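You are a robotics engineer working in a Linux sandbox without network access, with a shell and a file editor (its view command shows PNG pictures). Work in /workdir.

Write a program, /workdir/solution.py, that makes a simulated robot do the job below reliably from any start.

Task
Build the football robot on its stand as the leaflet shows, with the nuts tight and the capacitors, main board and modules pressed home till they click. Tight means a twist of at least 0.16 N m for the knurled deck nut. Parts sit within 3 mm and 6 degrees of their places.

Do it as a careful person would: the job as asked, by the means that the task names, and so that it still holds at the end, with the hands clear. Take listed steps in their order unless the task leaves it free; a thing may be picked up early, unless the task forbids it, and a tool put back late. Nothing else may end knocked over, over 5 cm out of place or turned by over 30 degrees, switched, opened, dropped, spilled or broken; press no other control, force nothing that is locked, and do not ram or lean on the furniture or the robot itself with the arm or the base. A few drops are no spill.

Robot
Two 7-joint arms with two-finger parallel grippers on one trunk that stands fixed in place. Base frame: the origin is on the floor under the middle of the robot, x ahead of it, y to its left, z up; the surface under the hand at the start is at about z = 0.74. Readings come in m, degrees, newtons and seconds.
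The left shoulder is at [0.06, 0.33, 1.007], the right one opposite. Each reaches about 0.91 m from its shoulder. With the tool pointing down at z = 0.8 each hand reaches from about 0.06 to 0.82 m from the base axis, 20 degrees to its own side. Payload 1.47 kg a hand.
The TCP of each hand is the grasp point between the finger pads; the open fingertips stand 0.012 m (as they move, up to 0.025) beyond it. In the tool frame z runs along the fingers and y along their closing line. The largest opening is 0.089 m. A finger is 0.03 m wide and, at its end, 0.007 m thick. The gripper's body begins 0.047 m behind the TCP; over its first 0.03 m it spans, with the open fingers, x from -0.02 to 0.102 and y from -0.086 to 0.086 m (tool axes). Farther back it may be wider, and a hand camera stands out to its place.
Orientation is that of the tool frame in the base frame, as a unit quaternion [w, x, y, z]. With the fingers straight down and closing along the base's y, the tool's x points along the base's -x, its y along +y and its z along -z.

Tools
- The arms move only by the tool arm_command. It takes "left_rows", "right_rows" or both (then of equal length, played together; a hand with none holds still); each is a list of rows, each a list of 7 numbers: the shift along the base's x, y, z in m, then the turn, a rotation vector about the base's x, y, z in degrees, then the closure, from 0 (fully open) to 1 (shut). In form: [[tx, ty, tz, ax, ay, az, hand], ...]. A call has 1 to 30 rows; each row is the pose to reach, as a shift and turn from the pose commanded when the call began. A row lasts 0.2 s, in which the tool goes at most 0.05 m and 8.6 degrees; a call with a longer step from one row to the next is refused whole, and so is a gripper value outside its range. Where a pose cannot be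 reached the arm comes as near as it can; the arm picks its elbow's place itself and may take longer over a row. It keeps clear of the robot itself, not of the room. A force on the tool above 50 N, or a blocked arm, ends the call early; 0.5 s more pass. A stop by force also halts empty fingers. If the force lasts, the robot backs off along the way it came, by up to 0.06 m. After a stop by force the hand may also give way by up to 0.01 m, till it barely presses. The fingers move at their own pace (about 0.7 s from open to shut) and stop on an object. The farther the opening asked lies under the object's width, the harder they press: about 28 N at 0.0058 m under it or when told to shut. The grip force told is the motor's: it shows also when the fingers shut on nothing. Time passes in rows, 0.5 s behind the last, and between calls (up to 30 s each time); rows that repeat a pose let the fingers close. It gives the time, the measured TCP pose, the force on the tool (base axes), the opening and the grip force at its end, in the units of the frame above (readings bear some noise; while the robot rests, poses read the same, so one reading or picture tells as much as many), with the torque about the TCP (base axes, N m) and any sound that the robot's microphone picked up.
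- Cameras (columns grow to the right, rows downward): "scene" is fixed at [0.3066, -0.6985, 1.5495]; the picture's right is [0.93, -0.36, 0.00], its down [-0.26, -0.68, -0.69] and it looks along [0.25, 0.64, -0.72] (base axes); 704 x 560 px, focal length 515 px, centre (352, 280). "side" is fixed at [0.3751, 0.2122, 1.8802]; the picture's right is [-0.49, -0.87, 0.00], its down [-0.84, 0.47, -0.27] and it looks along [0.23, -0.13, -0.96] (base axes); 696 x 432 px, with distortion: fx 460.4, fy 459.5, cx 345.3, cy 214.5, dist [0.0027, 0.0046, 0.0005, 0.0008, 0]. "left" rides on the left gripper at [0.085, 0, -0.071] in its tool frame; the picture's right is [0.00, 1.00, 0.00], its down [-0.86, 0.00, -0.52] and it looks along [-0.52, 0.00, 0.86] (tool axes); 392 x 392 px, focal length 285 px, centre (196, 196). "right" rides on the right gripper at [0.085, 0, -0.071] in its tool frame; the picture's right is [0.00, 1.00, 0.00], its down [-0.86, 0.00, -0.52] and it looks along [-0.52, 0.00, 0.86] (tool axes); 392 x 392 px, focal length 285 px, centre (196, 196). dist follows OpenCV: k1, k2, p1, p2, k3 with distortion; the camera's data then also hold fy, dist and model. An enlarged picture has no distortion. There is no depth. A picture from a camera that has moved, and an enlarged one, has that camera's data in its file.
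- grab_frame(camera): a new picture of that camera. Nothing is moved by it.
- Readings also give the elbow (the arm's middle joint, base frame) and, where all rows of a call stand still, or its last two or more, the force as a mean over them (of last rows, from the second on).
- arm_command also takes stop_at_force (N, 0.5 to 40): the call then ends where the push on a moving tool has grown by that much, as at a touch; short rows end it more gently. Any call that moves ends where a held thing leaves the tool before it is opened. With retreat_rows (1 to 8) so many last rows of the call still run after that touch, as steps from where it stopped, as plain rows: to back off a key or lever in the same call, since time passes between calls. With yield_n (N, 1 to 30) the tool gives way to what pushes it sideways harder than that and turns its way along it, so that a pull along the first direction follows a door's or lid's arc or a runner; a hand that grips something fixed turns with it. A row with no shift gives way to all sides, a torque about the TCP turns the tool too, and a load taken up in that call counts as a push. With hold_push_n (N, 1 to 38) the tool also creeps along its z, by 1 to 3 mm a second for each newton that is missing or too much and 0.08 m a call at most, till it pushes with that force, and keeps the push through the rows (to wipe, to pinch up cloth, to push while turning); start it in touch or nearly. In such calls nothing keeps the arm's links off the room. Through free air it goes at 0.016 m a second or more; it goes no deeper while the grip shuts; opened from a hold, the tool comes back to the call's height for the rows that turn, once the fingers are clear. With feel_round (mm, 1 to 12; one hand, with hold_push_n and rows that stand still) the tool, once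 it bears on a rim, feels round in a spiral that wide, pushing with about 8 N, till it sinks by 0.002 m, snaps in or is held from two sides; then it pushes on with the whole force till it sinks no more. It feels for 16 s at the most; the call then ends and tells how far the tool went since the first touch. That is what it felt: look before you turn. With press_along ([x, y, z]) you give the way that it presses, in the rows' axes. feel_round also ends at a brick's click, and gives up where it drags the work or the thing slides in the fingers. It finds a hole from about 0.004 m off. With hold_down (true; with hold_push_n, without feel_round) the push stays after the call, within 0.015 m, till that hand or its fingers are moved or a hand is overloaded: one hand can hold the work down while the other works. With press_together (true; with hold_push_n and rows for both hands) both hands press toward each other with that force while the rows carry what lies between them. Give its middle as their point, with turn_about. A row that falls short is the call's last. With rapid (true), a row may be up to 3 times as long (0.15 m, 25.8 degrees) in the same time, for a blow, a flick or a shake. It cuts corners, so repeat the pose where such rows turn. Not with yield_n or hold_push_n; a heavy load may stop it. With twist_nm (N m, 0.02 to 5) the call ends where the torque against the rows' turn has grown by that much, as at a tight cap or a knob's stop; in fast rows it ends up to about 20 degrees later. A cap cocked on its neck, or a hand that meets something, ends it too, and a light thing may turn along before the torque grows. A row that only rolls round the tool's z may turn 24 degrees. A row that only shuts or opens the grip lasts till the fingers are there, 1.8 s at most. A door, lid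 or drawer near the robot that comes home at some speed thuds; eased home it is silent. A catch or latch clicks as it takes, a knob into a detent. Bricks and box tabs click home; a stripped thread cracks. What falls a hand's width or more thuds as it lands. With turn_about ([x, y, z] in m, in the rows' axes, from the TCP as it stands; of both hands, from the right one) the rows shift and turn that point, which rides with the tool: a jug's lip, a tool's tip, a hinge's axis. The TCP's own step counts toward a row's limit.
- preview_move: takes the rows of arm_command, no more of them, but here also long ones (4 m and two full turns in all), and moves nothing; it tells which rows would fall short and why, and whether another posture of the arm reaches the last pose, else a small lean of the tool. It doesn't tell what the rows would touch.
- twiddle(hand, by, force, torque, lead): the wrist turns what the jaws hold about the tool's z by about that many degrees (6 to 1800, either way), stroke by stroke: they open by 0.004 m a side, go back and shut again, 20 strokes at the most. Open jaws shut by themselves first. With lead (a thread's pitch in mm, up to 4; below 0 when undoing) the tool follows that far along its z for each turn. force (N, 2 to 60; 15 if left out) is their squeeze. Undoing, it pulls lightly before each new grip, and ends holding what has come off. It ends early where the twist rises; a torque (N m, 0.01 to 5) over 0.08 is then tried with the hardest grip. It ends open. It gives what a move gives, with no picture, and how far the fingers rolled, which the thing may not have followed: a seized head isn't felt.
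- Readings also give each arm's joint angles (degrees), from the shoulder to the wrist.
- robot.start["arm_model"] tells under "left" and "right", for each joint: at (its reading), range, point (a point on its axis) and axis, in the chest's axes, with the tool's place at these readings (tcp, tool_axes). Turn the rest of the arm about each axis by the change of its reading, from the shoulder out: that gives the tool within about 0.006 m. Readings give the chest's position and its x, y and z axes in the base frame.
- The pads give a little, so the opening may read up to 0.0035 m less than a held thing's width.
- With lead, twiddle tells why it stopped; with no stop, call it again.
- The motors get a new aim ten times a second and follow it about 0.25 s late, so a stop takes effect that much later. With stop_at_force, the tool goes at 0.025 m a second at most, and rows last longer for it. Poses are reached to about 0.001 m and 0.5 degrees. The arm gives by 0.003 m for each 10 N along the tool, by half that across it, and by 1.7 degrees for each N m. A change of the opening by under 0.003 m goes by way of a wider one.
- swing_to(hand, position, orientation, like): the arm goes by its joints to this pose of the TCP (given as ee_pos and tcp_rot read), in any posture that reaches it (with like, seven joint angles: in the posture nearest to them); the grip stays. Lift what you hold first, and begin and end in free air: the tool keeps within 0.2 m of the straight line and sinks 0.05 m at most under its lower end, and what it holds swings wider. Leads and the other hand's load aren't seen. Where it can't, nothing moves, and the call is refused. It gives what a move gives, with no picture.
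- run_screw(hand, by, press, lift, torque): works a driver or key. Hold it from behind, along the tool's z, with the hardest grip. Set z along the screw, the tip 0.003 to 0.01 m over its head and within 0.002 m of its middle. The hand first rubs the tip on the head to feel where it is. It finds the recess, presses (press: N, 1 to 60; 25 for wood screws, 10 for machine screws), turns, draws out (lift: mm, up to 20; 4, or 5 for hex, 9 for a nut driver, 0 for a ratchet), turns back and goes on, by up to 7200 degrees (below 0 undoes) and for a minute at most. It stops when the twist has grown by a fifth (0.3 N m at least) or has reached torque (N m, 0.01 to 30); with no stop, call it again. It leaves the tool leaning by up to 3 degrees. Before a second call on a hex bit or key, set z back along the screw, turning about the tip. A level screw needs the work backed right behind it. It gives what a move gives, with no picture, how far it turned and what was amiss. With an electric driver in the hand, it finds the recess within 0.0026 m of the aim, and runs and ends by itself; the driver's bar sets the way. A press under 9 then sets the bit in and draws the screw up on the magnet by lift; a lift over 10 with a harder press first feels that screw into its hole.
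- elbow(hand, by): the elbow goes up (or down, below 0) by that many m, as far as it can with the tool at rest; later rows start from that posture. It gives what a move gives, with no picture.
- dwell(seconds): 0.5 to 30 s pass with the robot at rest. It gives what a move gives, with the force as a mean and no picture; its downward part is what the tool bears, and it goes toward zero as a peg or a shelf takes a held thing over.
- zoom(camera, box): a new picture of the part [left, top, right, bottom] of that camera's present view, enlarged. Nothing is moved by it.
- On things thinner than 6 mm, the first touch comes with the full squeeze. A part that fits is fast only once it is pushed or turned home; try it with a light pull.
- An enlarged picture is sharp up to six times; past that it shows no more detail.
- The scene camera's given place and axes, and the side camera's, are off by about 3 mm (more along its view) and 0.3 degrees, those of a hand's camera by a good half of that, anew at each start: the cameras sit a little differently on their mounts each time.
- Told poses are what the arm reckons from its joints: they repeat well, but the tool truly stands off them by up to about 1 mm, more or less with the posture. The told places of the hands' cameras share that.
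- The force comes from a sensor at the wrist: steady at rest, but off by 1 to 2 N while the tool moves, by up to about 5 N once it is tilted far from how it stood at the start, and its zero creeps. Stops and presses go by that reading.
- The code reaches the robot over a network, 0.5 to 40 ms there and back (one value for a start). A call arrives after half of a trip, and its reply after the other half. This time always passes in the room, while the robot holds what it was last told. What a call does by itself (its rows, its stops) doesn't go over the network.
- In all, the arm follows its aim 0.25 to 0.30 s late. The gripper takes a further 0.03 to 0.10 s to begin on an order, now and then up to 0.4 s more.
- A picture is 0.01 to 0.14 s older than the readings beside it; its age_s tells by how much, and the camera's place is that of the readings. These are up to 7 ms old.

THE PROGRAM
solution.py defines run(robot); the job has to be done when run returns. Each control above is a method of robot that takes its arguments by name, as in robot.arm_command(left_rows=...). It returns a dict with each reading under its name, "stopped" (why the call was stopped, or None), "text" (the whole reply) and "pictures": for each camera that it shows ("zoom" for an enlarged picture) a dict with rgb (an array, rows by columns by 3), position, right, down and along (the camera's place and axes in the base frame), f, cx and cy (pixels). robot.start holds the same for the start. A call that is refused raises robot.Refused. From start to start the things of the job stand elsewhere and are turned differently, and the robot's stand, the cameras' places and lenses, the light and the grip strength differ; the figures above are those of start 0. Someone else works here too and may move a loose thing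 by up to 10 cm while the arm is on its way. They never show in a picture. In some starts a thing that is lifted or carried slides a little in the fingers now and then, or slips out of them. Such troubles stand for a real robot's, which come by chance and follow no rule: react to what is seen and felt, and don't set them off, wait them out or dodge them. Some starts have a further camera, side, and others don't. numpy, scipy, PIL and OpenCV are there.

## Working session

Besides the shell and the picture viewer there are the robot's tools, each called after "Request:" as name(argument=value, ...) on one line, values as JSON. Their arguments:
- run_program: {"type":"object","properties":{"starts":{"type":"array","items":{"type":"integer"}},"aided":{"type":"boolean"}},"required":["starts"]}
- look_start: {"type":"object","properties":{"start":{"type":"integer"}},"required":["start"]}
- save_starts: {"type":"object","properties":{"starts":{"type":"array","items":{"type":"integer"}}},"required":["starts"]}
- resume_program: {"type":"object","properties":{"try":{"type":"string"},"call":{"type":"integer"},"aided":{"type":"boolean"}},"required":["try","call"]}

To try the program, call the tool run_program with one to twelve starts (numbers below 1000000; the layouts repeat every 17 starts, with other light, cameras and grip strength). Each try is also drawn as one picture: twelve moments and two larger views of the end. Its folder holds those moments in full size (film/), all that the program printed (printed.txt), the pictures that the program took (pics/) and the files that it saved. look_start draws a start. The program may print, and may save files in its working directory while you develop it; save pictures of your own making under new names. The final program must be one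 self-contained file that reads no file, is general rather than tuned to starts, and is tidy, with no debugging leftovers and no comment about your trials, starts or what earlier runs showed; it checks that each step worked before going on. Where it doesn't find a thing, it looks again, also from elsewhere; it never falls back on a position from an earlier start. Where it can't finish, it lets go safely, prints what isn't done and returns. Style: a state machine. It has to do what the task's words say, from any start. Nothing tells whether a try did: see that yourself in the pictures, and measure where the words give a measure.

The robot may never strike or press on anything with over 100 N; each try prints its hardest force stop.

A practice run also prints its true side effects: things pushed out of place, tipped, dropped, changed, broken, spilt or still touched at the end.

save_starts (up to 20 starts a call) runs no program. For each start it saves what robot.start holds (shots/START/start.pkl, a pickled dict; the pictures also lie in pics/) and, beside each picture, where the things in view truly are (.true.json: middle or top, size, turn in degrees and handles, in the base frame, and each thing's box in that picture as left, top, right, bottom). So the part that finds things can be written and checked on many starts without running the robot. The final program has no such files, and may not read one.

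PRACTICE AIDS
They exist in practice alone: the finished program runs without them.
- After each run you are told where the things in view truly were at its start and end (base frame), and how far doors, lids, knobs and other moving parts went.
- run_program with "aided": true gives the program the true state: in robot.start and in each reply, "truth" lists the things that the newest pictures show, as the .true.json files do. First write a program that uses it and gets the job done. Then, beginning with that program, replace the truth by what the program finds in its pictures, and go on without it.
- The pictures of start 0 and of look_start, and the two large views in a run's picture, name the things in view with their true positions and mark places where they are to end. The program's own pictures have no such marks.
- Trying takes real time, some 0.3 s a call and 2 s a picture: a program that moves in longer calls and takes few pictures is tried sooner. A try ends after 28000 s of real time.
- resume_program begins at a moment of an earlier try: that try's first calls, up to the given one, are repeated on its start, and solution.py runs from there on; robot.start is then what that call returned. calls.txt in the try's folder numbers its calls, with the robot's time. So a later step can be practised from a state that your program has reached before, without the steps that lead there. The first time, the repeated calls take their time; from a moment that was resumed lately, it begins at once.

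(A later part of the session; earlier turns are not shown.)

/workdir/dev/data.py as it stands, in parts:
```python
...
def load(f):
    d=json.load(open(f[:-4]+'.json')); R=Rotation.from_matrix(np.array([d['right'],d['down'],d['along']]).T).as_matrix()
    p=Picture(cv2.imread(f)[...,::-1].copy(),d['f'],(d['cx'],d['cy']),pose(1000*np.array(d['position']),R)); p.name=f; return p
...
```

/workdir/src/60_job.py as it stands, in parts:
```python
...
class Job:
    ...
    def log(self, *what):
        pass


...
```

Request:
run_program(starts=[2,3,5,6,7,10,11], aided=true)

```text
start 2: the program ran to its end; ended at 3849 s after 1050 calls; force stops 0; side effects: none; picture: runs/022_start2/film.png
truly, at the start (base frame, m): drive unit middle [0.398, 0.517, 0.763], turned 121.0 degrees; drive unit middle [0.437, 0.041, 0.763], turned 147.0 degrees; drive unit middle [0.432, 0.399, 0.766], turned -178.0 degrees; drive unit middle [0.417, 0.185, 0.759], turned -49.0 degrees; kicker solenoid middle [0.47, -0.131, 0.754], turned 117.0 degrees; dribbler head middle [0.439, -0.421, 0.767], turned -71.0 degrees; spacer sleeve middle [0.643, -0.135, 0.778], turned -91.0 degrees; spacer sleeve middle [0.642, -0.19, 0.778], turned -91.0 degrees; spacer sleeve middle [0.641, -0.244, 0.778], turned -91.0 degrees; deck plate middle [0.619, 0.256, 0.747], turned -99.0 degrees; battery pack middle [0.816, -0.232, 0.795], turned -68.0 degrees; kicker capacitor middle [0.562, -0.102, 0.765], turned -70.0 degrees; kicker capacitor middle [0.489, -0.424, 0.765], turned 163.0 degrees; knurled deck nut middle [0.566, -0.464, 0.747], turned 30.0 degrees; knurled deck nut middle [0.715, -0.364, 0.747], turned 5.0 degrees; knurled deck nut middle [0.577, -0.297, 0.747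], turned -165.0 degrees
truly, at the end (base frame, m): drive unit middle [0.555, 0.091, 0.793], turned 120.0 degrees; drive unit middle [0.634, -0.013, 0.796], turned -45.0 degrees; drive unit middle [0.635, 0.079, 0.793], turned 43.0 degrees; drive unit middle [0.552, -0.022, 0.796], turned -122.0 degrees; kicker solenoid middle [0.56, 0.034, 0.784], turned -91.0 degrees; dribbler head middle [0.528, 0.035, 0.797], turned 89.0 degrees; spacer sleeve middle [0.613, 0.034, 0.799], turned -83.0 degrees; spacer sleeve middle [0.596, -0.043, 0.801], turned -51.0 degrees; spacer sleeve middle [0.599, 0.11, 0.797], turned -55.0 degrees; deck plate middle [0.595, 0.034, 0.835], turned -91.0 degrees; battery pack middle [0.816, -0.232, 0.795], turned -68.0 degrees; kicker capacitor middle [0.589, 0.0, 0.796], turned -47.0 degrees; kicker capacitor middle [0.59, 0.068, 0.794], turned -7.0 degrees; knurled deck nut middle [0.495, -0.145, 0.747], turned -164.0 degrees; knurled deck nut middle [0.596, -0.041, 0.844], turned -5.0 degrees; knurled deck nut middle [0.612, 0.035, 0.838], turned 38.0 degrees
screw: the nut does not run down
screw: the nut does not run down
screw: the nut does not run down
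align: the nut has slipped out
pick: the nut has slipped out
pick: the nut has slipped out
pick: the nut has slipped out
pick: the nut has slipped out
pick: the nut has slipped out
pick: the nut has slipped out
pick: the nut has slipped out
insert: the nut does not go in
align: the nut has slid too far to be fitted
align: the nut has slid too far to be fitted
insert: the nut does not go in
align: the nut met something above its seat
insert: the nut does not go in
not done: screw the nut tight
not done: screw the nut tight
not done: press the board home
not done: press the gyro home
not done: press the radio home
not done: fit the battery
calls 1050 real 5830 {'arm_command': 2162, 'grab_frame': 2, 'zoom': 231, 'elbow': 8, 'twiddle': 2800, 'swing_to': 2} cpu 372 left 6

start 3: the program ran to its end; ended at 2134 s after 761 calls; force stops 0; side effects: none; picture: runs/022_start3/film.png
truly, at the start (base frame, m): drive unit middle [0.337, 0.266, 0.759], turned -91.0 degrees; drive unit middle [0.539, 0.473, 0.759], turned 102.0 degrees; drive unit middle [0.315, 0.49, 0.759], turned -167.0 degrees; drive unit middle [0.398, 0.027, 0.759], turned 8.0 degrees; kicker solenoid middle [0.425, -0.24, 0.754], turned -133.0 degrees; dribbler head middle [0.447, -0.548, 0.767], turned -123.0 degrees; spacer sleeve middle [0.64, -0.23, 0.778], turned -90.0 degrees; spacer sleeve middle [0.64, -0.285, 0.778], turned -90.0 degrees; spacer sleeve middle [0.64, -0.34, 0.778], turned -90.0 degrees; deck plate middle [0.605, 0.153, 0.747], turned 89.0 degrees; battery pack middle [0.557, -0.466, 0.795], turned 30.0 degrees; kicker capacitor middle [0.403, -0.162, 0.765], turned 87.0 degrees; kicker capacitor middle [0.461, -0.436, 0.765], turned -81.0 degrees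; knurled deck nut middle [0.506, -0.336, 0.747], turned -13.0 degrees; knurled deck nut middle [0.666, -0.001, 0.747], turned -56.0 degrees; knurled deck nut middle [0.665, -0.097, 0.747], turned 103.0 degrees
truly, at the end (base frame, m): drive unit middle [0.584, -0.004, 0.792], turned 43.0 degrees; drive unit middle [0.499, -0.106, 0.792], turned -122.0 degrees; drive unit middle [0.502, 0.008, 0.792], turned 120.0 degrees; drive unit middle [0.582, -0.096, 0.792], turned -45.0 degrees; kicker solenoid middle [0.507, -0.049, 0.782], turned -91.0 degrees; dribbler head middle [0.475, -0.048, 0.795], turned -91.0 degrees; spacer sleeve middle [0.56, -0.051, 0.797], turned 168.0 degrees; spacer sleeve middle [0.543, -0.126, 0.797], turned -161.0 degrees; spacer sleeve middle [0.547, 0.026, 0.797], turned 108.0 degrees; deck plate middle [0.543, -0.05, 0.833], turned -91.0 degrees; battery pack middle [0.604, -0.052, 0.823], turned -91.0 degrees; kicker capacitor middle [0.536, -0.084, 0.793], turned -11.0 degrees; kicker capacitor middle [0.537, -0.016, 0.793], turned -128.0 degrees; knurled deck nut middle [0.546, 0.026, 0.836], turned -113.0 degrees; knurled deck nut middle [0.56, -0.05, 0.836], turned 9.0 degrees; knurled deck nut middle [0.543, -0.126, 0.836], turned 174.0 degrees
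calls 761 real 3375 {'arm_command': 1578, 'grab_frame': 2, 'zoom': 197, 'elbow': 5, 'swing_to': 6, 'twiddle': 1025} cpu 273 left 0

start 5: the program ran to its end; ended at 2068 s after 777 calls; force stops 0; side effects: none; picture: runs/022_start5/film.png
truly, at the start (base frame, m): drive unit middle [0.462, 0.369, 0.759], turned -96.0 degrees; drive unit middle [0.362, 0.21, 0.759], turned -62.0 degrees; drive unit middle [0.398, 0.151, 0.776], turned -180.0 degrees; drive unit middle [0.342, 0.039, 0.763], turned 150.0 degrees; kicker solenoid middle [0.365, -0.115, 0.754], turned -82.0 degrees; dribbler head middle [0.373, -0.524, 0.767], turned 60.0 degrees; spacer sleeve middle [0.605, -0.26, 0.778], turned -87.0 degrees; spacer sleeve middle [0.608, -0.315, 0.778], turned -87.0 degrees; spacer sleeve middle [0.61, -0.37, 0.778], turned -87.0 degrees; deck plate middle [0.626, 0.153, 0.747], turned -91.0 degrees; battery pack middle [0.622, -0.583, 0.795], turned -6.0 degrees; kicker capacitor middle [0.449, -0.433, 0.765], turned -130.0 degrees; kicker capacitor middle [0.414, -0.34, 0.765], turned 178.0 degrees; knurled deck nut middle [0.492, -0.483, 0.747], turned -20.0 degrees; knurled deck nut middle [0.522, -0.302, 0.747], turned 142.0 degrees; knurled deck nut middle [0.428, -0.389, 0.747], turned -91.0 degrees
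truly, at the end (base frame, m): drive unit middle [0.502, -0.044, 0.792], turned 121.0 degrees; drive unit middle [0.584, -0.055, 0.792], turned 44.0 degrees; drive unit middle [0.583, -0.148, 0.792], turned -45.0 degrees; drive unit middle [0.5, -0.158, 0.792], turned -122.0 degrees; kicker solenoid middle [0.507, -0.1, 0.782], turned -91.0 degrees; dribbler head middle [0.475, -0.1, 0.795], turned 90.0 degrees; spacer sleeve middle [0.56, -0.102, 0.797], turned -95.0 degrees; spacer sleeve middle [0.545, -0.177, 0.797], turned -80.0 degrees; spacer sleeve middle [0.546, -0.025, 0.797], turned 110.0 degrees; deck plate middle [0.543, -0.102, 0.833], turned -90.0 degrees; battery pack middle [0.604, -0.102, 0.823], turned -90.0 degrees; kicker capacitor middle [0.537, -0.067, 0.793], turned -50.0 degrees; kicker capacitor middle [0.537, -0.135, 0.793], turned -112.0 degrees; knurled deck nut middle [0.546, -0.025, 0.836], turned -73.0 degrees; knurled deck nut middle [0.56, -0.101, 0.836], turned 65.0 degrees; knurled deck nut middle [0.544, -0.177, 0.836], turned -75.0 degrees
pick: the fingers closed to 0 mm on the deck
calls 777 real 3347 {'arm_command': 1584, 'grab_frame': 2, 'zoom': 195, 'elbow': 8, 'swing_to': 4, 'twiddle': 1002} cpu 255 left 0

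start 6: the program ran to its end; ended at 2459 s after 927 calls; force stops 0; side effects: none; picture: runs/022_start6/film.png
truly, at the start (base frame, m): drive unit middle [0.449, 0.668, 0.759], turned 109.0 degrees; drive unit middle [0.334, 0.464, 0.759], turned 100.0 degrees; drive unit middle [0.354, 0.177, 0.759], turned 127.0 degrees; drive unit middle [0.304, 0.22, 0.759], turned -113.0 degrees; kicker solenoid middle [0.454, -0.154, 0.754], turned -78.0 degrees; dribbler head middle [0.475, -0.237, 0.767], turned 127.0 degrees; spacer sleeve middle [0.613, -0.126, 0.778], turned -89.0 degrees; spacer sleeve middle [0.614, -0.181, 0.778], turned -89.0 degrees; spacer sleeve middle [0.615, -0.236, 0.778], turned -89.0 degrees; deck plate middle [0.591, 0.306, 0.747], turned -67.0 degrees; battery pack middle [0.782, -0.196, 0.795], turned -176.0 degrees; kicker capacitor middle [0.411, -0.262, 0.765], turned -166.0 degrees; kicker capacitor middle [0.346, -0.099, 0.765], turned 91.0 degrees; knurled deck nut middle [0.632, -0.425, 0.747], turned 87.0 degrees; knurled deck nut middle [0.42, -0.317, 0.747], turned 51.0 degrees; knurled deck nut middle [0.688, -0.318, 0.747], turned 66.0 degrees
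truly, at the end (base frame, m): drive unit middle [0.502, 0.107, 0.792], turned 120.0 degrees; drive unit middle [0.501, -0.008, 0.792], turned -122.0 degrees; drive unit middle [0.584, 0.095, 0.792], turned 44.0 degrees; drive unit middle [0.582, 0.002, 0.792], turned -45.0 degrees; kicker solenoid middle [0.509, 0.049, 0.782], turned -91.0 degrees; dribbler head middle [0.476, 0.05, 0.795], turned -91.0 degrees; spacer sleeve middle [0.561, 0.049, 0.797], turned 96.0 degrees; spacer sleeve middle [0.545, -0.027, 0.797], turned 115.0 degrees; spacer sleeve middle [0.547, 0.125, 0.797], turned 48.0 degrees; deck plate middle [0.545, 0.048, 0.833], turned -90.0 degrees; battery pack middle [0.604, 0.048, 0.823], turned -90.0 degrees; kicker capacitor middle [0.538, 0.083, 0.793], turned 175.0 degrees; kicker capacitor middle [0.537, 0.015, 0.793], turned -146.0 degrees; knurled deck nut middle [0.547, 0.125, 0.836], turned -77.0 degrees; knurled deck nut middle [0.545, -0.027, 0.836], turned -73.0 degrees; knurled deck nut middle [0.561, 0.049, 0.836], turned 89.0 degrees
pick: the fingers closed to 63 mm on the drive
pick: the fingers closed to 0 mm on the gyro
calls 927 real 3721 {'arm_command': 1913, 'grab_frame': 3, 'zoom': 250, 'elbow': 11, 'swing_to': 2, 'twiddle': 832} cpu 398 left 0

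start 7: the program ran to its end; ended at 732 s after 328 calls; force stops 0; side effects: none; picture: runs/022_start7/film.png
truly, at the start (base frame, m): drive unit middle [0.36, 0.263, 0.759], turned 151.0 degrees; drive unit middle [0.44, 0.353, 0.765], turned -177.0 degrees; drive unit middle [0.475, 0.299, 0.776], turned -173.0 degrees; drive unit middle [0.56, -0.177, 0.759], turned -21.0 degrees; kicker solenoid middle [0.54, -0.268, 0.754], turned 22.0 degrees; dribbler head middle [0.44, 0.013, 0.767], turned 41.0 degrees; spacer sleeve middle [0.675, -0.137, 0.778], turned -100.0 degrees; spacer sleeve middle [0.666, -0.191, 0.778], turned -100.0 degrees; spacer sleeve middle [0.656, -0.245, 0.778], turned -100.0 degrees; deck plate middle [0.629, 0.235, 0.747], turned -86.0 degrees; battery pack middle [0.682, -0.499, 0.795], turned -164.0 degrees; kicker capacitor middle [0.845, -0.225, 0.765], turned 101.0 degrees; kicker capacitor middle [0.496, -0.374, 0.765], turned -174.0 degrees; knurled deck nut middle [0.434, -0.206, 0.747], turned 81.0 degrees; knurled deck nut middle [0.4, -0.071, 0.747], turned -153.0 degrees; knurled deck nut middle [0.432, -0.409, 0.747], turned -24.0 degrees
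truly, at the end (base frame, m): drive unit middle [0.36, 0.263, 0.759], turned 151.0 degrees; drive unit middle [0.44, 0.353, 0.765], turned -177.0 degrees; drive unit middle [0.475, 0.299, 0.776], turned -173.0 degrees; drive unit middle [0.56, -0.177, 0.759], turned -21.0 degrees; kicker solenoid middle [0.556, 0.0, 0.782], turned -90.0 degrees; dribbler head middle [0.559, -0.008, 0.802], turned 89.0 degrees; spacer sleeve middle [0.675, -0.137, 0.778], turned -100.0 degrees; spacer sleeve middle [0.666, -0.191, 0.778], turned -100.0 degrees; spacer sleeve middle [0.656, -0.245, 0.778], turned -100.0 degrees; deck plate middle [0.629, 0.235, 0.747], turned -86.0 degrees; battery pack middle [0.682, -0.499, 0.795], turned -164.0 degrees; kicker capacitor middle [0.845, -0.225, 0.765], turned 101.0 degrees; kicker capacitor middle [0.496, -0.374, 0.765], turned -174.0 degrees; knurled deck nut middle [0.434, -0.206, 0.747], turned 81.0 degrees; knurled deck nut middle [0.4, -0.071, 0.747], turned -153.0 degrees; knurled deck nut middle [0.432, -0.409, 0.747], turned -24.0 degrees
align: stopped in row 16 (left hand): the held thing left the tool; the commanded pose is now the measured one
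not done: fit the dribbler
not done: fit the drive
not done: fit the drive
not done: fit the drive
not done: fit the drive
not done: press the capacitor home
not done: press the capacitor home
not done: fit the sleeve
not done: fit the sleeve
not done: fit the sleeve
not done: fit the deck
not done: screw the nut tight
not done: screw the nut tight
not done: screw the nut tight
not done: press the board home
not done: press the gyro home
not done: press the radio home
not done: fit the battery
calls 328 real 1247 {'arm_command': 560, 'grab_frame': 2, 'zoom': 101, 'elbow': 6} cpu 280 left 18

start 10: the program ran to its end; ended at 1148 s after 494 calls; force stops 0; side effects: none; picture: runs/022_start10/film.png
truly, at the start (base frame, m): drive unit middle [0.412, 0.349, 0.759], turned -14.0 degrees; drive unit middle [0.603, 0.519, 0.759], turned 88.0 degrees; drive unit middle [0.449, 0.238, 0.776], turned 177.0 degrees; drive unit middle [0.418, -0.087, 0.759], turned -24.0 degrees; kicker solenoid middle [0.475, -0.216, 0.754], turned -109.0 degrees; dribbler head middle [0.473, -0.527, 0.767], turned -110.0 degrees; spacer sleeve middle [0.712, -0.254, 0.778], turned -91.0 degrees; spacer sleeve middle [0.71, -0.309, 0.778], turned -91.0 degrees; spacer sleeve middle [0.709, -0.364, 0.778], turned -91.0 degrees; deck plate middle [0.616, 0.17, 0.747], turned -87.0 degrees; battery pack middle [0.635, -0.449, 0.795], turned 123.0 degrees; kicker capacitor middle [0.59, -0.398, 0.765], turned 53.0 degrees; kicker capacitor middle [0.466, -0.093, 0.751], turned 4.0 degrees; knurled deck nut middle [0.504, -0.362, 0.747], turned -63.0 degrees; knurled deck nut middle [0.456, -0.137, 0.747], turned 48.0 degrees; knurled deck nut middle [0.744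, -0.177, 0.747], turned -44.0 degrees
truly, at the end (base frame, m): drive unit middle [0.551, -0.108, 0.792], turned -121.0 degrees; drive unit middle [0.549, 0.005, 0.792], turned 122.0 degrees; drive unit middle [0.633, -0.096, 0.792], turned -43.0 degrees; drive unit middle [0.632, -0.004, 0.792], turned 45.0 degrees; kicker solenoid middle [0.557, -0.052, 0.782], turned -89.0 degrees; dribbler head middle [0.525, -0.052, 0.795], turned -89.0 degrees; spacer sleeve middle [0.712, -0.254, 0.778], turned -91.0 degrees; spacer sleeve middle [0.71, -0.309, 0.778], turned -91.0 degrees; spacer sleeve middle [0.709, -0.364, 0.778], turned -91.0 degrees; deck plate middle [0.616, 0.17, 0.747], turned -87.0 degrees; battery pack middle [0.635, -0.449, 0.795], turned 123.0 degrees; kicker capacitor middle [0.587, -0.085, 0.793], turned 61.0 degrees; kicker capacitor middle [0.466, -0.093, 0.751], turned 4.0 degrees; knurled deck nut middle [0.504, -0.362, 0.747], turned -63.0 degrees; knurled deck nut middle [0.456, -0.137, 0.747], turned 48.0 degrees; knurled deck nut middle [0.744, -0.177, 0.747], turned -44.0 degrees
not done: press the capacitor home
not done: fit the sleeve
not done: fit the sleeve
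not done: fit the sleeve
not done: fit the deck
not done: screw the nut tight
not done: screw the nut tight
not done: screw the nut tight
not done: press the board home
not done: press the gyro home
not done: press the radio home
not done: fit the battery
calls 494 real 1609 {'arm_command': 981, 'grab_frame': 2, 'zoom': 135, 'elbow': 4} cpu 218 left 12

start 11: the program ran to its end; ended at 2283 s after 855 calls; force stops 0; side effects: none; picture: runs/022_start11/film.png
truly, at the start (base frame, m): drive unit middle [0.363, 0.466, 0.759], turned -165.0 degrees; drive unit middle [0.383, 0.156, 0.767], turned -180.0 degrees; drive unit middle [0.656, 0.429, 0.759], turned -3.0 degrees; drive unit middle [0.407, -0.185, 0.759], turned 134.0 degrees; kicker solenoid middle [0.555, -0.188, 0.754], turned 55.0 degrees; dribbler head middle [0.446, -0.409, 0.767], turned 104.0 degrees; spacer sleeve middle [0.64, -0.23, 0.778], turned -90.0 degrees; spacer sleeve middle [0.64, -0.285, 0.778], turned -90.0 degrees; spacer sleeve middle [0.64, -0.34, 0.778], turned -90.0 degrees; deck plate middle [0.601, 0.176, 0.747], turned 22.0 degrees; battery pack middle [0.788, -0.245, 0.795], turned -62.0 degrees; kicker capacitor middle [0.37, -0.159, 0.765], turned -56.0 degrees; kicker capacitor middle [0.446, -0.337, 0.765], turned -15.0 degrees; knurled deck nut middle [0.416, 0.035, 0.747], turned 153.0 degrees; knurled deck nut middle [0.757, -0.388, 0.747], turned 87.0 degrees; knurled deck nut middle [0.825, -0.465, 0.747], turned -28.0 degrees
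truly, at the end (base frame, m): drive unit middle [0.5, 0.005, 0.792], turned 120.0 degrees; drive unit middle [0.582, -0.097, 0.792], turned -44.0 degrees; drive unit middle [0.5, -0.108, 0.792], turned -121.0 degrees; drive unit middle [0.582, -0.005, 0.792], turned 44.0 degrees; kicker solenoid middle [0.507, -0.051, 0.782], turned -90.0 degrees; dribbler head middle [0.474, -0.051, 0.795], turned -90.0 degrees; spacer sleeve middle [0.559, -0.051, 0.797], turned -96.0 degrees; spacer sleeve middle [0.544, -0.127, 0.797], turned 54.0 degrees; spacer sleeve middle [0.545, 0.025, 0.797], turned 175.0 degrees; deck plate middle [0.543, -0.052, 0.833], turned -90.0 degrees; battery pack middle [0.603, -0.051, 0.823], turned -90.0 degrees; kicker capacitor middle [0.536, -0.085, 0.793], turned -130.0 degrees; kicker capacitor middle [0.536, -0.017, 0.793], turned -62.0 degrees; knurled deck nut middle [0.544, 0.025, 0.836], turned 53.0 degrees; knurled deck nut middle [0.559, -0.051, 0.836], turned 135.0 degrees; knurled deck nut middle [0.544, -0.127, 0.836], turned -144.0 degrees
calls 855 real 3470 {'arm_command': 1799, 'grab_frame': 2, 'zoom': 230, 'elbow': 7, 'twiddle': 879} cpu 273 left 0
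```

```bash
cd /workdir; sort -k2 -n /tmp/mon.txt | tail -3; sed -n '100p;150p' /tmp/mon.txt; pkill -f mon.sh; cat > dev/short.sh <<'P'
grep -v -E " (held|over|hover|grip) [0-9-]" /workdir/runs/$1/log.txt | cut -c1-${2:-200} | awk '!/CHOOSE|PLAN |PICK|INSERT|VERIFY|PRESS/'
P
bash dev/short.sh 022_start2 | sed -n '/REVIEW deck/,$p' | head -130
```

```text
19:56:44 2529 1455 load 8.20 411 410 380 348 326 316 305 19 19 15 15 15 
19:56:24 2557 1427 load 8.89 401 397 388 345 337 335 326 19 19 15 15 15 
19:57:04 2598 1386 load 7.58 415 413 410 389 326 305 305 20 19 15 15 15 
20:22:07 1822 2161 load 0.11 338 334 333 332 330 19 18 15 15 15 15 15 
20:38:48 1803 2181 load 0.15 338 333 332 331 330 19 18 15 15 15 15 15 
493 REVIEW deck t1573 r1109 tangle 32 59
     502 chassis 0.37 [ 0.99  0.55  0.25  0.01 -0.02 -0.16]
     502 sits solenoid 0.31 [-0.94  0.11  0.51  0.8  -0.11  0.4 ]
     502 sits dribbler 0.45 [-0.22  0.47  0.85  0.03  0.23  0.19]
     502 sits drive 0.49 [ 0.59 -0.23  0.38 -0.21  0.   -0.49]
     502 sits drive 0.49 [-0.04  0.52 -0.04  0.63 -0.2   0.14]
     502 sits drive 0.46 [ 0.15 -0.15  0.36 -0.31 -0.11 -0.43]
     502 sits drive 0.51 [ 0.07 -0.16  0.43  0.61 -0.19 -0.13]
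     502 sits sleeve 0.47 [ 0.1   0.47 -0.03  0.02  0.    0.  ]
     502 sits sleeve 0.53 [-0.02 -0.27  0.14 -0.12 -0.42  0.  ]
     502 sits sleeve 0.63 [-0.2  -0.76 -0.29 -0.19 -0.28 -0.  ]
    chassis [586.12  49.96 768.  ] -89.98265868796311
502 INSPECT deck t1611 r1137 tangle 19 42
    [619. 256. 747.] merit 1.50 borne 0.59 [truth-est [ 0.1  0.4 -0.5] tilt 0/0 yaw -99.0/-99]
    left w13.9 lean 0>0 tilt 0>0 open 30 final True goal [586.  50. 826.]
518 ALIGN deck t1654 r1170 tangle 16 42
     523 chassis 0.00 [0. 0. 0. 0. 0. 0.]
     527 down 1.13 [ 0.82 -0.13  1.13 -0.1   0.02  0.1 ] [-0.7  0.1  0.1] True [] [ 233.  277. 1244.]
     530 sits deck 0.68 [-0.09 -0.16  0.64  0.09 -1.78 -0.05]
530 INSPECT nut t1686 r1185 tangle 22 42
    [ 577. -296.  748.] merit 1.65 borne 0.61 [truth-est [ 0.2 -1.1 -0.6] tilt 0/0 yaw -165.0/113]
    right w22.6 lean 0>0 tilt 0>0 open 33 final True goal [611.  50. 828.]
550 ALIGN nut t1736 r1232 tangle 22 25
     555 deck 0.67 [-0.89 -0.85  0.02 -0.69 -1.   -0.46]
     559 down 13.93 [ 0.53 -0.75 13.93  0.04  0.26  0.06] [-0.2 -0.9  0.3] True [] [ 247. -166. 1170.]
      ! 560 stopped in row 3 (right hand): it sank and bears again, or is held from two sides; the commanded pose is now the measured one
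     560 felt 5.63 [ 0.13  1.25  5.63  0.06 -0.1   0.06] [-1.26 -2.06  6.01] the right tool went since the first touch: [-0.0004, 0.0022, -0.0081]
560 SCREW nut t1779 r1247 tangle 22 45
     565 twiddle 1080.00 2.77 fingers rolled: 1080.0 strokes: 7
     566 twiddle 2160.00 1.77 fingers rolled: 1080.0 strokes: 7
      ! 567 stopped: it turns too hard, or the strokes slip, at about 0.23 N m
     567 twiddle 2402.00 1.77 fingers rolled: 242.0 strokes: 4
     568 undo 4.77 34.70 fingers rolled: -970.0 strokes: 6
     569 undo 7.67 34.70 fingers rolled: -900.0 strokes: 6
      ! 570 stopped: it has come off its thread and is still held
     570 undo 13.37 22.40 fingers rolled: -360.0 strokes: 3
     570 trouble the nut does not run down
570 RECOVER nut t2604 r1586 tangle 22 36
572 ALIGN nut t2608 r1588 tangle 22 36
     578 deck 0.67 [-0.84  0.13  0.01 -0.69 -0.85 -0.44]
     582 down 14.97 [ 0.03 -0.16 14.97  0.14 -0.16  0.25] [-0.1 -0.7  0.9] True [] [ 271. -203. 1175.]
      ! 583 stopped in row 3 (right hand): it sank and bears again, or is held from two sides; the commanded pose is now the measured one
     583 felt 6.88 [ 0.73  0.94  6.87  0.46 -0.65  0.25] [-0.84 -1.17  5.81] the right tool went since the first touch: [0.0003, 0.0008, -0.0082]
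583 SCREW nut t2647 r1605 tangle 22 29
     584 twiddle 1080.00 4.77 fingers rolled: 1080.0 strokes: 7
     585 twiddle 2160.00 1.27 fingers rolled: 1080.0 strokes: 7
      ! 586 stopped: the twist at the wrist rose to the torque asked for
     586 twiddle 2402.00 1.27 fingers rolled: 242.0 strokes: 4
     594 deck 0.73 [-0.31 -0.11  0.54 -0.1   0.16 -0.37]
     594 sits nut 0.75 [ 0.58  0.35  0.69 -0.16 -0.12 -0.  ]
594 INSPECT nut t3018 r1789 tangle 22 24
    [ 714. -363.  747.] merit 1.64 borne 0.60 [truth-est [ 0.6 -0.7 -0.5] tilt 0/0 yaw 5.0/143]
    right w22.6 lean 0>0 tilt 0>0 open 39 final True goal [592. -27. 828.]
612 ALIGN nut t3059 r1830 tangle 22 4
     617 deck 0.68 [ 0.05 -0.22  0.13 -0.28 -0.13  0.11]
     621 down 7.15 [0.34 0.44 7.15 0.14 0.12 0.06] [ 0.5 -0.3  0.9] True [] [ 243. -239. 1223.]
621 SCREW nut t3077 r1842 tangle 22 25
     622 twiddle 1140.00 4.57 fingers rolled: 1140.0 strokes: 7
     623 twiddle 2220.00 2.77 fingers rolled: 1080.0 strokes: 7
     624 twiddle 3120.00 2.47 fingers rolled: 900.0 strokes: 7
     625 twiddle 3840.00 1.27 fingers rolled: 720.0 strokes: 7
     626 undo 3.37 34.70 fingers rolled: -850.0 strokes: 7
     627 undo 5.77 34.70 fingers rolled: -950.0 strokes: 6
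      ! 628 stopped: it has come off its thread and is still held
     628 undo 12.67 22.40 fingers rolled: -900.0 strokes: 6
     628 trouble the nut does not run down
628 RECOVER nut t3851 r2306 tangle 22 42
630 ALIGN nut t3854 r2308 tangle 22 42
     635 deck 0.69 [ 0.   -0.03  0.04  0.    0.07 -1.58]
     638 down 7.47 [ 1.07  1.08  7.48  0.17  0.08 -0.14] [ 0.2 -0.6  0.6] True [] [ 257. -260. 1219.]
638 SCREW nut t3874 r2321 tangle 22 20
     643 twiddle 1140.00 4.37 fingers rolled: 1140.0 strokes: 7
     644 twiddle 2210.00 2.37 fingers rolled: 1070.0 strokes: 7
     645 twiddle 2930.00 2.47 fingers rolled: 720.0 strokes: 6
     646 twiddle 3508.00 1.47 fingers rolled: 578.0 strokes: 8
     647 twiddle 4608.00 0.87 fingers rolled: 1100.0 strokes: 7
     648 undo 2.07 34.70 fingers rolled: -557.0 strokes: 9
     649 undo 4.17 34.70 fingers rolled: -870.0 strokes: 6
     650 undo 6.97 34.30 fingers rolled: -900.0 strokes: 6
     650 trouble the nut does not run down
650 RECOVER nut t4733 r2864 tangle 22 40
      ! 652 stopped in row 6 (right hand): the held thing left the tool; the commanded pose is now the measured one
652 ALIGN nut t4738 r2866 tangle 22 41
     653 trouble the nut has slipped out
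653 RECOVER nut t4741 r2872 tangle 22 20
      ! swing 656 right [-19.3, -27.9, -8.5, 124.4, -3.8, 83.2, -46.4]
656 INSPECT nut t4746 r2879 tangle 22 19
    [590. -27. 846.] merit 1.44 borne 0.55 [truth-est [ 1.5 -0.1 -5.7] tilt 0/179 yaw 42.0/24]
671 INSPECT nut t4786 r2920 tangle 22 48
    [590. -27. 846.] merit 1.32 borne 0.43 [truth-est [ 1.8 -0.5 -5.8] tilt 0/179 yaw 42.0/179]
    right w22.6 lean 59>60 tilt 179>60 open 39 final False goal [ 492. -148.  755.]
      ! 687 stopped in row 6 (right hand): the held thing left the tool; the commanded pose is now the measured one
     687 trouble the nut has slipped out
687 RECOVER nut t4844 r2979 tangle 22 66
688 INSPECT nut t4845 r2979 tangle 22 66
    [592. -27. 840.] merit 1.68 borne 0.71 [truth-est [ 0.5 -0.5 -0.2] tilt 0/3 yaw 37.0/46]
703 INSPECT nut t4878 r3014 tangle 22 45
    [592. -27. 841.] merit 1.78 borne 0.74 [truth-est [ 0.6 -0.2 -1. ] tilt 0/1 yaw 37.0/162]
    right w22.6 lean 1>0 tilt 1>0 open 39 final True goal [590. -28. 828.]
      ! 719 stopped in row 9 (right hand): the held thing left the tool; the commanded pose is now the measured one
     719 trouble the nut has slipped out
719 RECOVER nut t4915 r3054 tangle 22 62
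720 INSPECT nut t4916 r3055 tangle 22 63
    [591. -26. 845.] merit 1.52 borne 0.60 [truth-est [ 0.6  0.2 -1.4] tilt 2/2 yaw 30.0/20]
735 INSPECT nut t4949 r3087 tangle 22 30
    [591. -26. 845.] merit 1.38 borne 0.68 [truth-est [ 1.2  0.1 -0.7] tilt 2/2 yaw 30.0/20]
    right w22.6 lean 2>0 tilt 2>0 open 39 final True goal [590. -28. 828.]
      ! 751 stopped in row 8 (right hand): the held thing left the tool; the commanded pose is now the measured one
     751 trouble the nut has slipped out
751 RECOVER nut t4982 r3124 tangle 22 24
      ! swing 754 right [-17.8, -28.2, -9.4, 124.6, -4.7, 83.3, -45.7]
754 INSPECT nut t4988 r3132 tangle 22 18
    [591. -28. 845.] merit 1.76 borne 0.71 [truth-est [ 0.5 -0.3 -1. ] tilt 2/2 yaw 24.0/-68]
769 INSPECT nut t5026 r3174 tangle 22 30
    [590. -28. 845.] merit 1.46 borne 0.74 [truth-est [ 0.6 -0.2 -0.9] tilt 2/2 yaw 24.0/-68]
    right w22.6 lean 2>0 tilt 2>0 open 39 final True goal [590. -28. 828.]
      ! 786 stopped in row 8 (right hand): the held thing left the tool; the commanded pose is now the measured one
     786 trouble the nut has slipped out
786 RECOVER nut t5056 r3219 tangle 22 18
787 INSPECT nut t5057 r3220 tangle 22 18
    [591. -34. 844.] merit 1.65 borne 0.70 [truth-est [ 0.6 -0.1 -0. ] tilt 2/5 yaw 36.0/55]
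802 INSPECT nut t5085 r3251 tangle 22 28
    [591. -34. 845.] merit 1.72 borne 0.72 [truth-est [ 0.7  0.  -1. ] tilt 2/2 yaw 36.0/56]
    right w22.6 lean 2>0 tilt 2>0 open 39 final True goal [590. -28. 828.]
      ! 817 stopped in row 8 (right hand): the held thing left the tool; the commanded pose is now the measured one
     817 trouble the nut has slipped out
817 RECOVER nut t5118 r3294 tangle 22 38
818 INSPECT nut t5119 r3295 tangle 22 38
    [593. -37. 844.] merit 1.62 borne 0.66 [truth-est [ 1.2 -0.3 -0.3] tilt 2/3 yaw 40.0/153]
833 INSPECT nut t5149 r3328 tangle 22 12
```

```bash
cd /workdir && python - <<'P'
import pickle,glob
for d in sorted(glob.glob('runs/02[12]_start*')+glob.glob('runs/016_start*')):
    out={}
    for f in sorted(glob.glob(d+'/state_*_INSERT.pkl')):
        s=pickle.load(open(f,'rb')); h=('left','right')[s['hand']]; out.setdefault(h,set()).add(round(s['last'][h+'_finger_force']))
    if out: print(d,out)
P
grep -h -E "twiddle|twist|too hard" runs/022_start{3,5,6,11}/log.txt | cut -c1-120 | paste -sd' ' | sed 's/fingers rolled: [0-9.]*//g; s/stopped: the twist at the wrist rose to the torque asked for/TQ/g; s/  */ /g; s/twiddle//g' | fold -w 220; sed -n 620,628p runs/022_start2/calls.txt | cut -c1-250
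```

```text
runs/016_start1 {'right': {27, 28}, 'left': {28}}
runs/016_start3 {'right': {22, 23}, 'left': {23}}
runs/016_start4 {'right': {26, 27}, 'left': {27, 28}}
runs/021_start9 {'left': {27, 28}, 'right': {28}}
runs/022_start10 {'right': {27, 28, 29}, 'left': {28}}
runs/022_start11 {'right': {28}, 'left': {27, 28}}
runs/022_start2 {'left': {20, 21}, 'right': {20, 21}}
runs/022_start3 {'right': {22, 23}, 'left': {24, 22, 23}}
runs/022_start5 {'right': {28, 29}, 'left': {28}}
runs/022_start6 {'right': {27, 28}, 'left': {28}}
runs/022_start7 {'right': {25}}
 550  1160.00 5.77 strokes: 7 ! 551 TQ 551  2189.00 3.17 strokes: 9 585  1130.00 3.57 strokes: 7 586  2214.00 -0.53 strokes: 9 ! 587 TQ 587  2215.00 -0.43 strokes: 2 622  1130.00 3.47 strokes: 7 623  2215.00 0.07 strokes
: 9 ! 624 TQ 624  2216.00 0.17 strokes: 2 560  1020.00 3.97 strokes: 7 561  2100.00 1.37 strokes: 7 ! 562 TQ 562  2214.00 1.27 strokes: 4 598  1120.00 3.57 strokes: 7 ! 599 TQ 599  2151.00 1.17 strokes: 8 635  1150.00 3.
87 strokes: 7 ! 636 TQ 636  2181.00 2.07 strokes: 8 641  1130.00 5.07 strokes: 7 ! 642 TQ 642  2171.00 2.17 strokes: 8 674  1130.00 4.87 strokes: 7 ! 675 TQ 675  2191.00 2.07 strokes: 8 711  1110.00 4.47 strokes: 7 712  
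2190.00 2.97 strokes: 7 ! 713 TQ 713  2191.00 2.97 strokes: 2 565  1160.00 5.07 strokes: 7 ! 566 TQ 566  2169.00 2.77 strokes: 8 619  990.00 5.87 strokes: 7 620  2070.00 3.57 strokes: 7 ! 621 TQ 621  2178.00 2.97 strokes
: 3 718  1150.00 2.37 strokes: 7 ! 719 TQ 719  2206.00 1.57 strokes: 8
620 1839.3 s arm_command
621 1841.7 s arm_command
622 1902.0 s twiddle
623 1971.5 s twiddle
624 2039.0 s twiddle
625 2102.1 s twiddle
626 2164.3 s twiddle
627 2236.8 s twiddle
628 2305.8 s twiddle
```

```bash
cd /workdir && bash dev/short.sh 022_start7 230 | sed -n '/INSPECT dribbler/,$p' | head -60; echo; bash dev/short.sh 022_start10 230 | tail -32
```

```text
80 INSPECT dribbler t578 r162 tangle 19 45
    [440.  13. 768.] merit 1.66 borne 0.66 [truth-est [-0.4  0.1 -0.5] tilt 0/0 yaw 41.0/41]
    left w16 lean 0>0 tilt 0>0 open 32 final True goal [525.   0. 768.]
94 ALIGN dribbler t617 r199 tangle 35 25
      ! 95 heard: thud
      ! 95 stopped in row 16 (left hand): the held thing left the tool; the commanded pose is now the measured one
     95 trouble stopped in row 16 (left hand): the held thing left the tool; the commanded pose is now the measured one
95 RECOVER dribbler t622 r204 tangle 38 25
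96 INSPECT dribbler t623 r205 tangle 38 25
    [441.  13. 813.] merit 1.66 borne 0.66 [truth-est [118.3 -21.2 -10.7] tilt 84/0 yaw 89.0/42]
111 SURVEY dribbler t674 r245 tangle 55 25
    chassis 1.54 leaflet 1.37 rack 1.47 rail 1.42 capacitor 1.61 solenoid 1.50 gyro 1.82 radio 1.77 deck 1.72 board 1.71 sleeve 1.68 sleeve 1.68 sleeve 1.67 battery 1.58 capacitor 1.54 drive 1.56 drive 1.55 drive 1.53 drive 1.50 n
145 REVIEW dribbler t744 r290 tangle 40 31
     152 chassis 0.46 [-0.27 -0.9   0.45 -0.02 -0.07  0.17]
     152 sits solenoid 0.31 [-1.47  0.34  0.05 -0.35  0.55  0.32]
    chassis [584.56  -0.71 768.  ] -89.65055492605553
152 INSPECT dribbler t778 r329 tangle 40 53
    [441.  13. 813.] merit 1.66 borne 0.66 [truth-est [118.3 -21.2 -10.7] tilt 84/0 yaw 89.0/42]
165 SURVEY dribbler t834 r365 tangle 40 29
    chassis 1.54 leaflet 1.37 rack 1.47 rail 1.42 capacitor 1.61 solenoid 1.50 gyro 1.81 sleeve 1.75 radio 1.74 sleeve 1.73 board 1.72 deck 1.72 sleeve 1.67 battery 1.60 capacitor 1.51 drive 1.56 drive 1.55 drive 1.53 drive 1.52 n
199 REVIEW dribbler t914 r414 tangle 45 97
     206 chassis 0.44 [-0.07  0.1   0.38 -0.04 -0.08  0.03]
     206 sits solenoid 0.32 [-1.77  0.19  0.56  0.19  0.89 -0.46]
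    chassis [584.49  -0.61 768.  ] -89.6247367799583
206 INSPECT dribbler t946 r454 tangle 45 88
    [441.  13. 813.] merit 1.66 borne 0.66 [truth-est [118.3 -21.2 -10.7] tilt 84/0 yaw 89.0/42]
221 SURVEY dribbler t1012 r498 tangle 45 30
    chassis 1.54 leaflet 1.37 rack 1.47 rail 1.42 solenoid 1.50 capacitor 1.78 gyro 1.79 radio 1.77 sleeve 1.74 sleeve 1.72 board 1.71 deck 1.71 sleeve 1.65 battery 1.56 capacitor 1.47 drive 1.56 drive 1.56 drive 1.55 drive 1.50 n
255 REVIEW dribbler t1069 r546 tangle 45 50
     262 chassis 0.47 [ 0.28 -0.2  -0.02 -0.01 -0.05 -0.02]
     262 sits solenoid 0.26 [-0.41  0.02 -0.07 -0.07 -1.71 -0.13]
    chassis [584.77  -0.81 768.  ] -89.64269667126659
262 INSPECT dribbler t1095 r573 tangle 45 73
    [441.  13. 813.] merit 1.66 borne 0.66 [truth-est [118.3 -21.2 -10.7] tilt 84/0 yaw 89.0/42]
276 SURVEY dribbler t1136 r609 tangle 45 74
    chassis 1.54 leaflet 1.37 rack 1.47 rail 1.42 solenoid 1.50 capacitor 1.78 gyro 1.79 sleeve 1.74 radio 1.72 deck 1.72 board 1.72 sleeve 1.69 sleeve 1.64 battery 1.61 capacitor 1.54 drive 1.58 drive 1.57 drive 1.51 drive 1.50 n
310 REVIEW dribbler t1199 r659 tangle 50 121
     319 chassis 0.45 [ 0.01  0.18  0.31 -0.04 -0.07  0.01]
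     319 sits solenoid 0.33 [-2.29 -1.57 -1.43 -1.78  2.79 -1.43]
     326 chassis 0.44 [-0.06 -0.08  0.32 -0.02 -0.08 -0.06]
     326 sits solenoid 0.29 [ 0.16 -0.04  0.44 -0.46 -2.66 -0.58]
    chassis [584.73  -0.71 768.  ] -89.69050349947409
326 FINISH dribbler t1242 r724 tangle 50 34

391 INSPECT capacitor t1337 r885 tangle 33 32
    [466. -93. 752.] merit 1.49 borne 0.59 [truth-est [ 0.2  0.3 -1. ] tilt 90/91 yaw 4.0/-86]
397 INSPECT capacitor t1350 r900 tangle 33 29
    [466. -93. 752.] merit 1.47 borne 0.55 [truth-est [ 0.3  0.2 -1.2] tilt 90/91 yaw 4.0/-87]
404 INSPECT capacitor t1363 r917 tangle 33 20
    [466. -93. 752.] merit 1.55 borne 0.62 [truth-est [ 0.2  0.2 -1. ] tilt 90/91 yaw 4.0/-86]
411 INSPECT capacitor t1377 r936 tangle 33 40
    [466. -93. 752.] merit 1.51 borne 0.60 [truth-est [ 0.2  0.4 -0.8] tilt 90/90 yaw 4.0/-86]
418 INSPECT capacitor t1393 r954 tangle 33 28
    [466. -93. 752.] merit 1.52 borne 0.58 [truth-est [ 0.2  0.3 -0.9] tilt 90/91 yaw 4.0/-86]
424 INSPECT capacitor t1406 r968 tangle 33 31
    [466. -93. 752.] merit 1.46 borne 0.54 [truth-est [ 0.1  0.4 -1.1] tilt 90/91 yaw 4.0/-87]
431 INSPECT capacitor t1423 r984 tangle 33 21
    [466. -93. 752.] merit 1.48 borne 0.57 [truth-est [ 0.1  0.3 -0.9] tilt 90/91 yaw 4.0/-87]
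437 INSPECT capacitor t1438 r1001 tangle 33 23
    [466. -93. 752.] merit 1.52 borne 0.59 [truth-est [ 0.3  0.2 -0.9] tilt 90/91 yaw 4.0/-86]
443 INSPECT capacitor t1452 r1016 tangle 33 20
    [466. -93. 752.] merit 1.53 borne 0.59 [truth-est [ 0.1  0.3 -0.8] tilt 90/91 yaw 4.0/-86]
449 INSPECT capacitor t1467 r1031 tangle 33 22
    [466. -93. 752.] merit 1.49 borne 0.57 [truth-est [ 0.2  0.4 -0.8] tilt 90/91 yaw 4.0/-86]
455 INSPECT capacitor t1481 r1046 tangle 33 22
    [466. -93. 752.] merit 1.45 borne 0.54 [truth-est [-0.   0.5 -1.1] tilt 90/90 yaw 4.0/-86]
462 INSPECT capacitor t1498 r1062 tangle 33 37
    [466. -94. 752.] merit 1.48 borne 0.58 [truth-est [ 0.2  0.5 -0.9] tilt 90/90 yaw 4.0/-86]
468 INSPECT capacitor t1518 r1079 tangle 33 28
    [466. -93. 752.] merit 1.49 borne 0.57 [truth-est [ 0.2  0.4 -0.7] tilt 90/90 yaw 4.0/-86]
475 INSPECT capacitor t1541 r1096 tangle 33 38
    [466. -93. 752.] merit 1.53 borne 0.60 [truth-est [ 0.2  0.3 -0.9] tilt 90/90 yaw 4.0/-86]
481 INSPECT capacitor t1563 r1113 tangle 33 30
    [466. -93. 752.] merit 1.47 borne 0.56 [truth-est [ 0.2  0.3 -0.9] tilt 90/91 yaw 4.0/-86]
487 INSPECT capacitor t1581 r1127 tangle 33 34
    [466. -93. 752.] merit 1.52 borne 0.60 [truth-est [ 0.1  0.2 -0.8] tilt 90/91 yaw 4.0/-86]
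```

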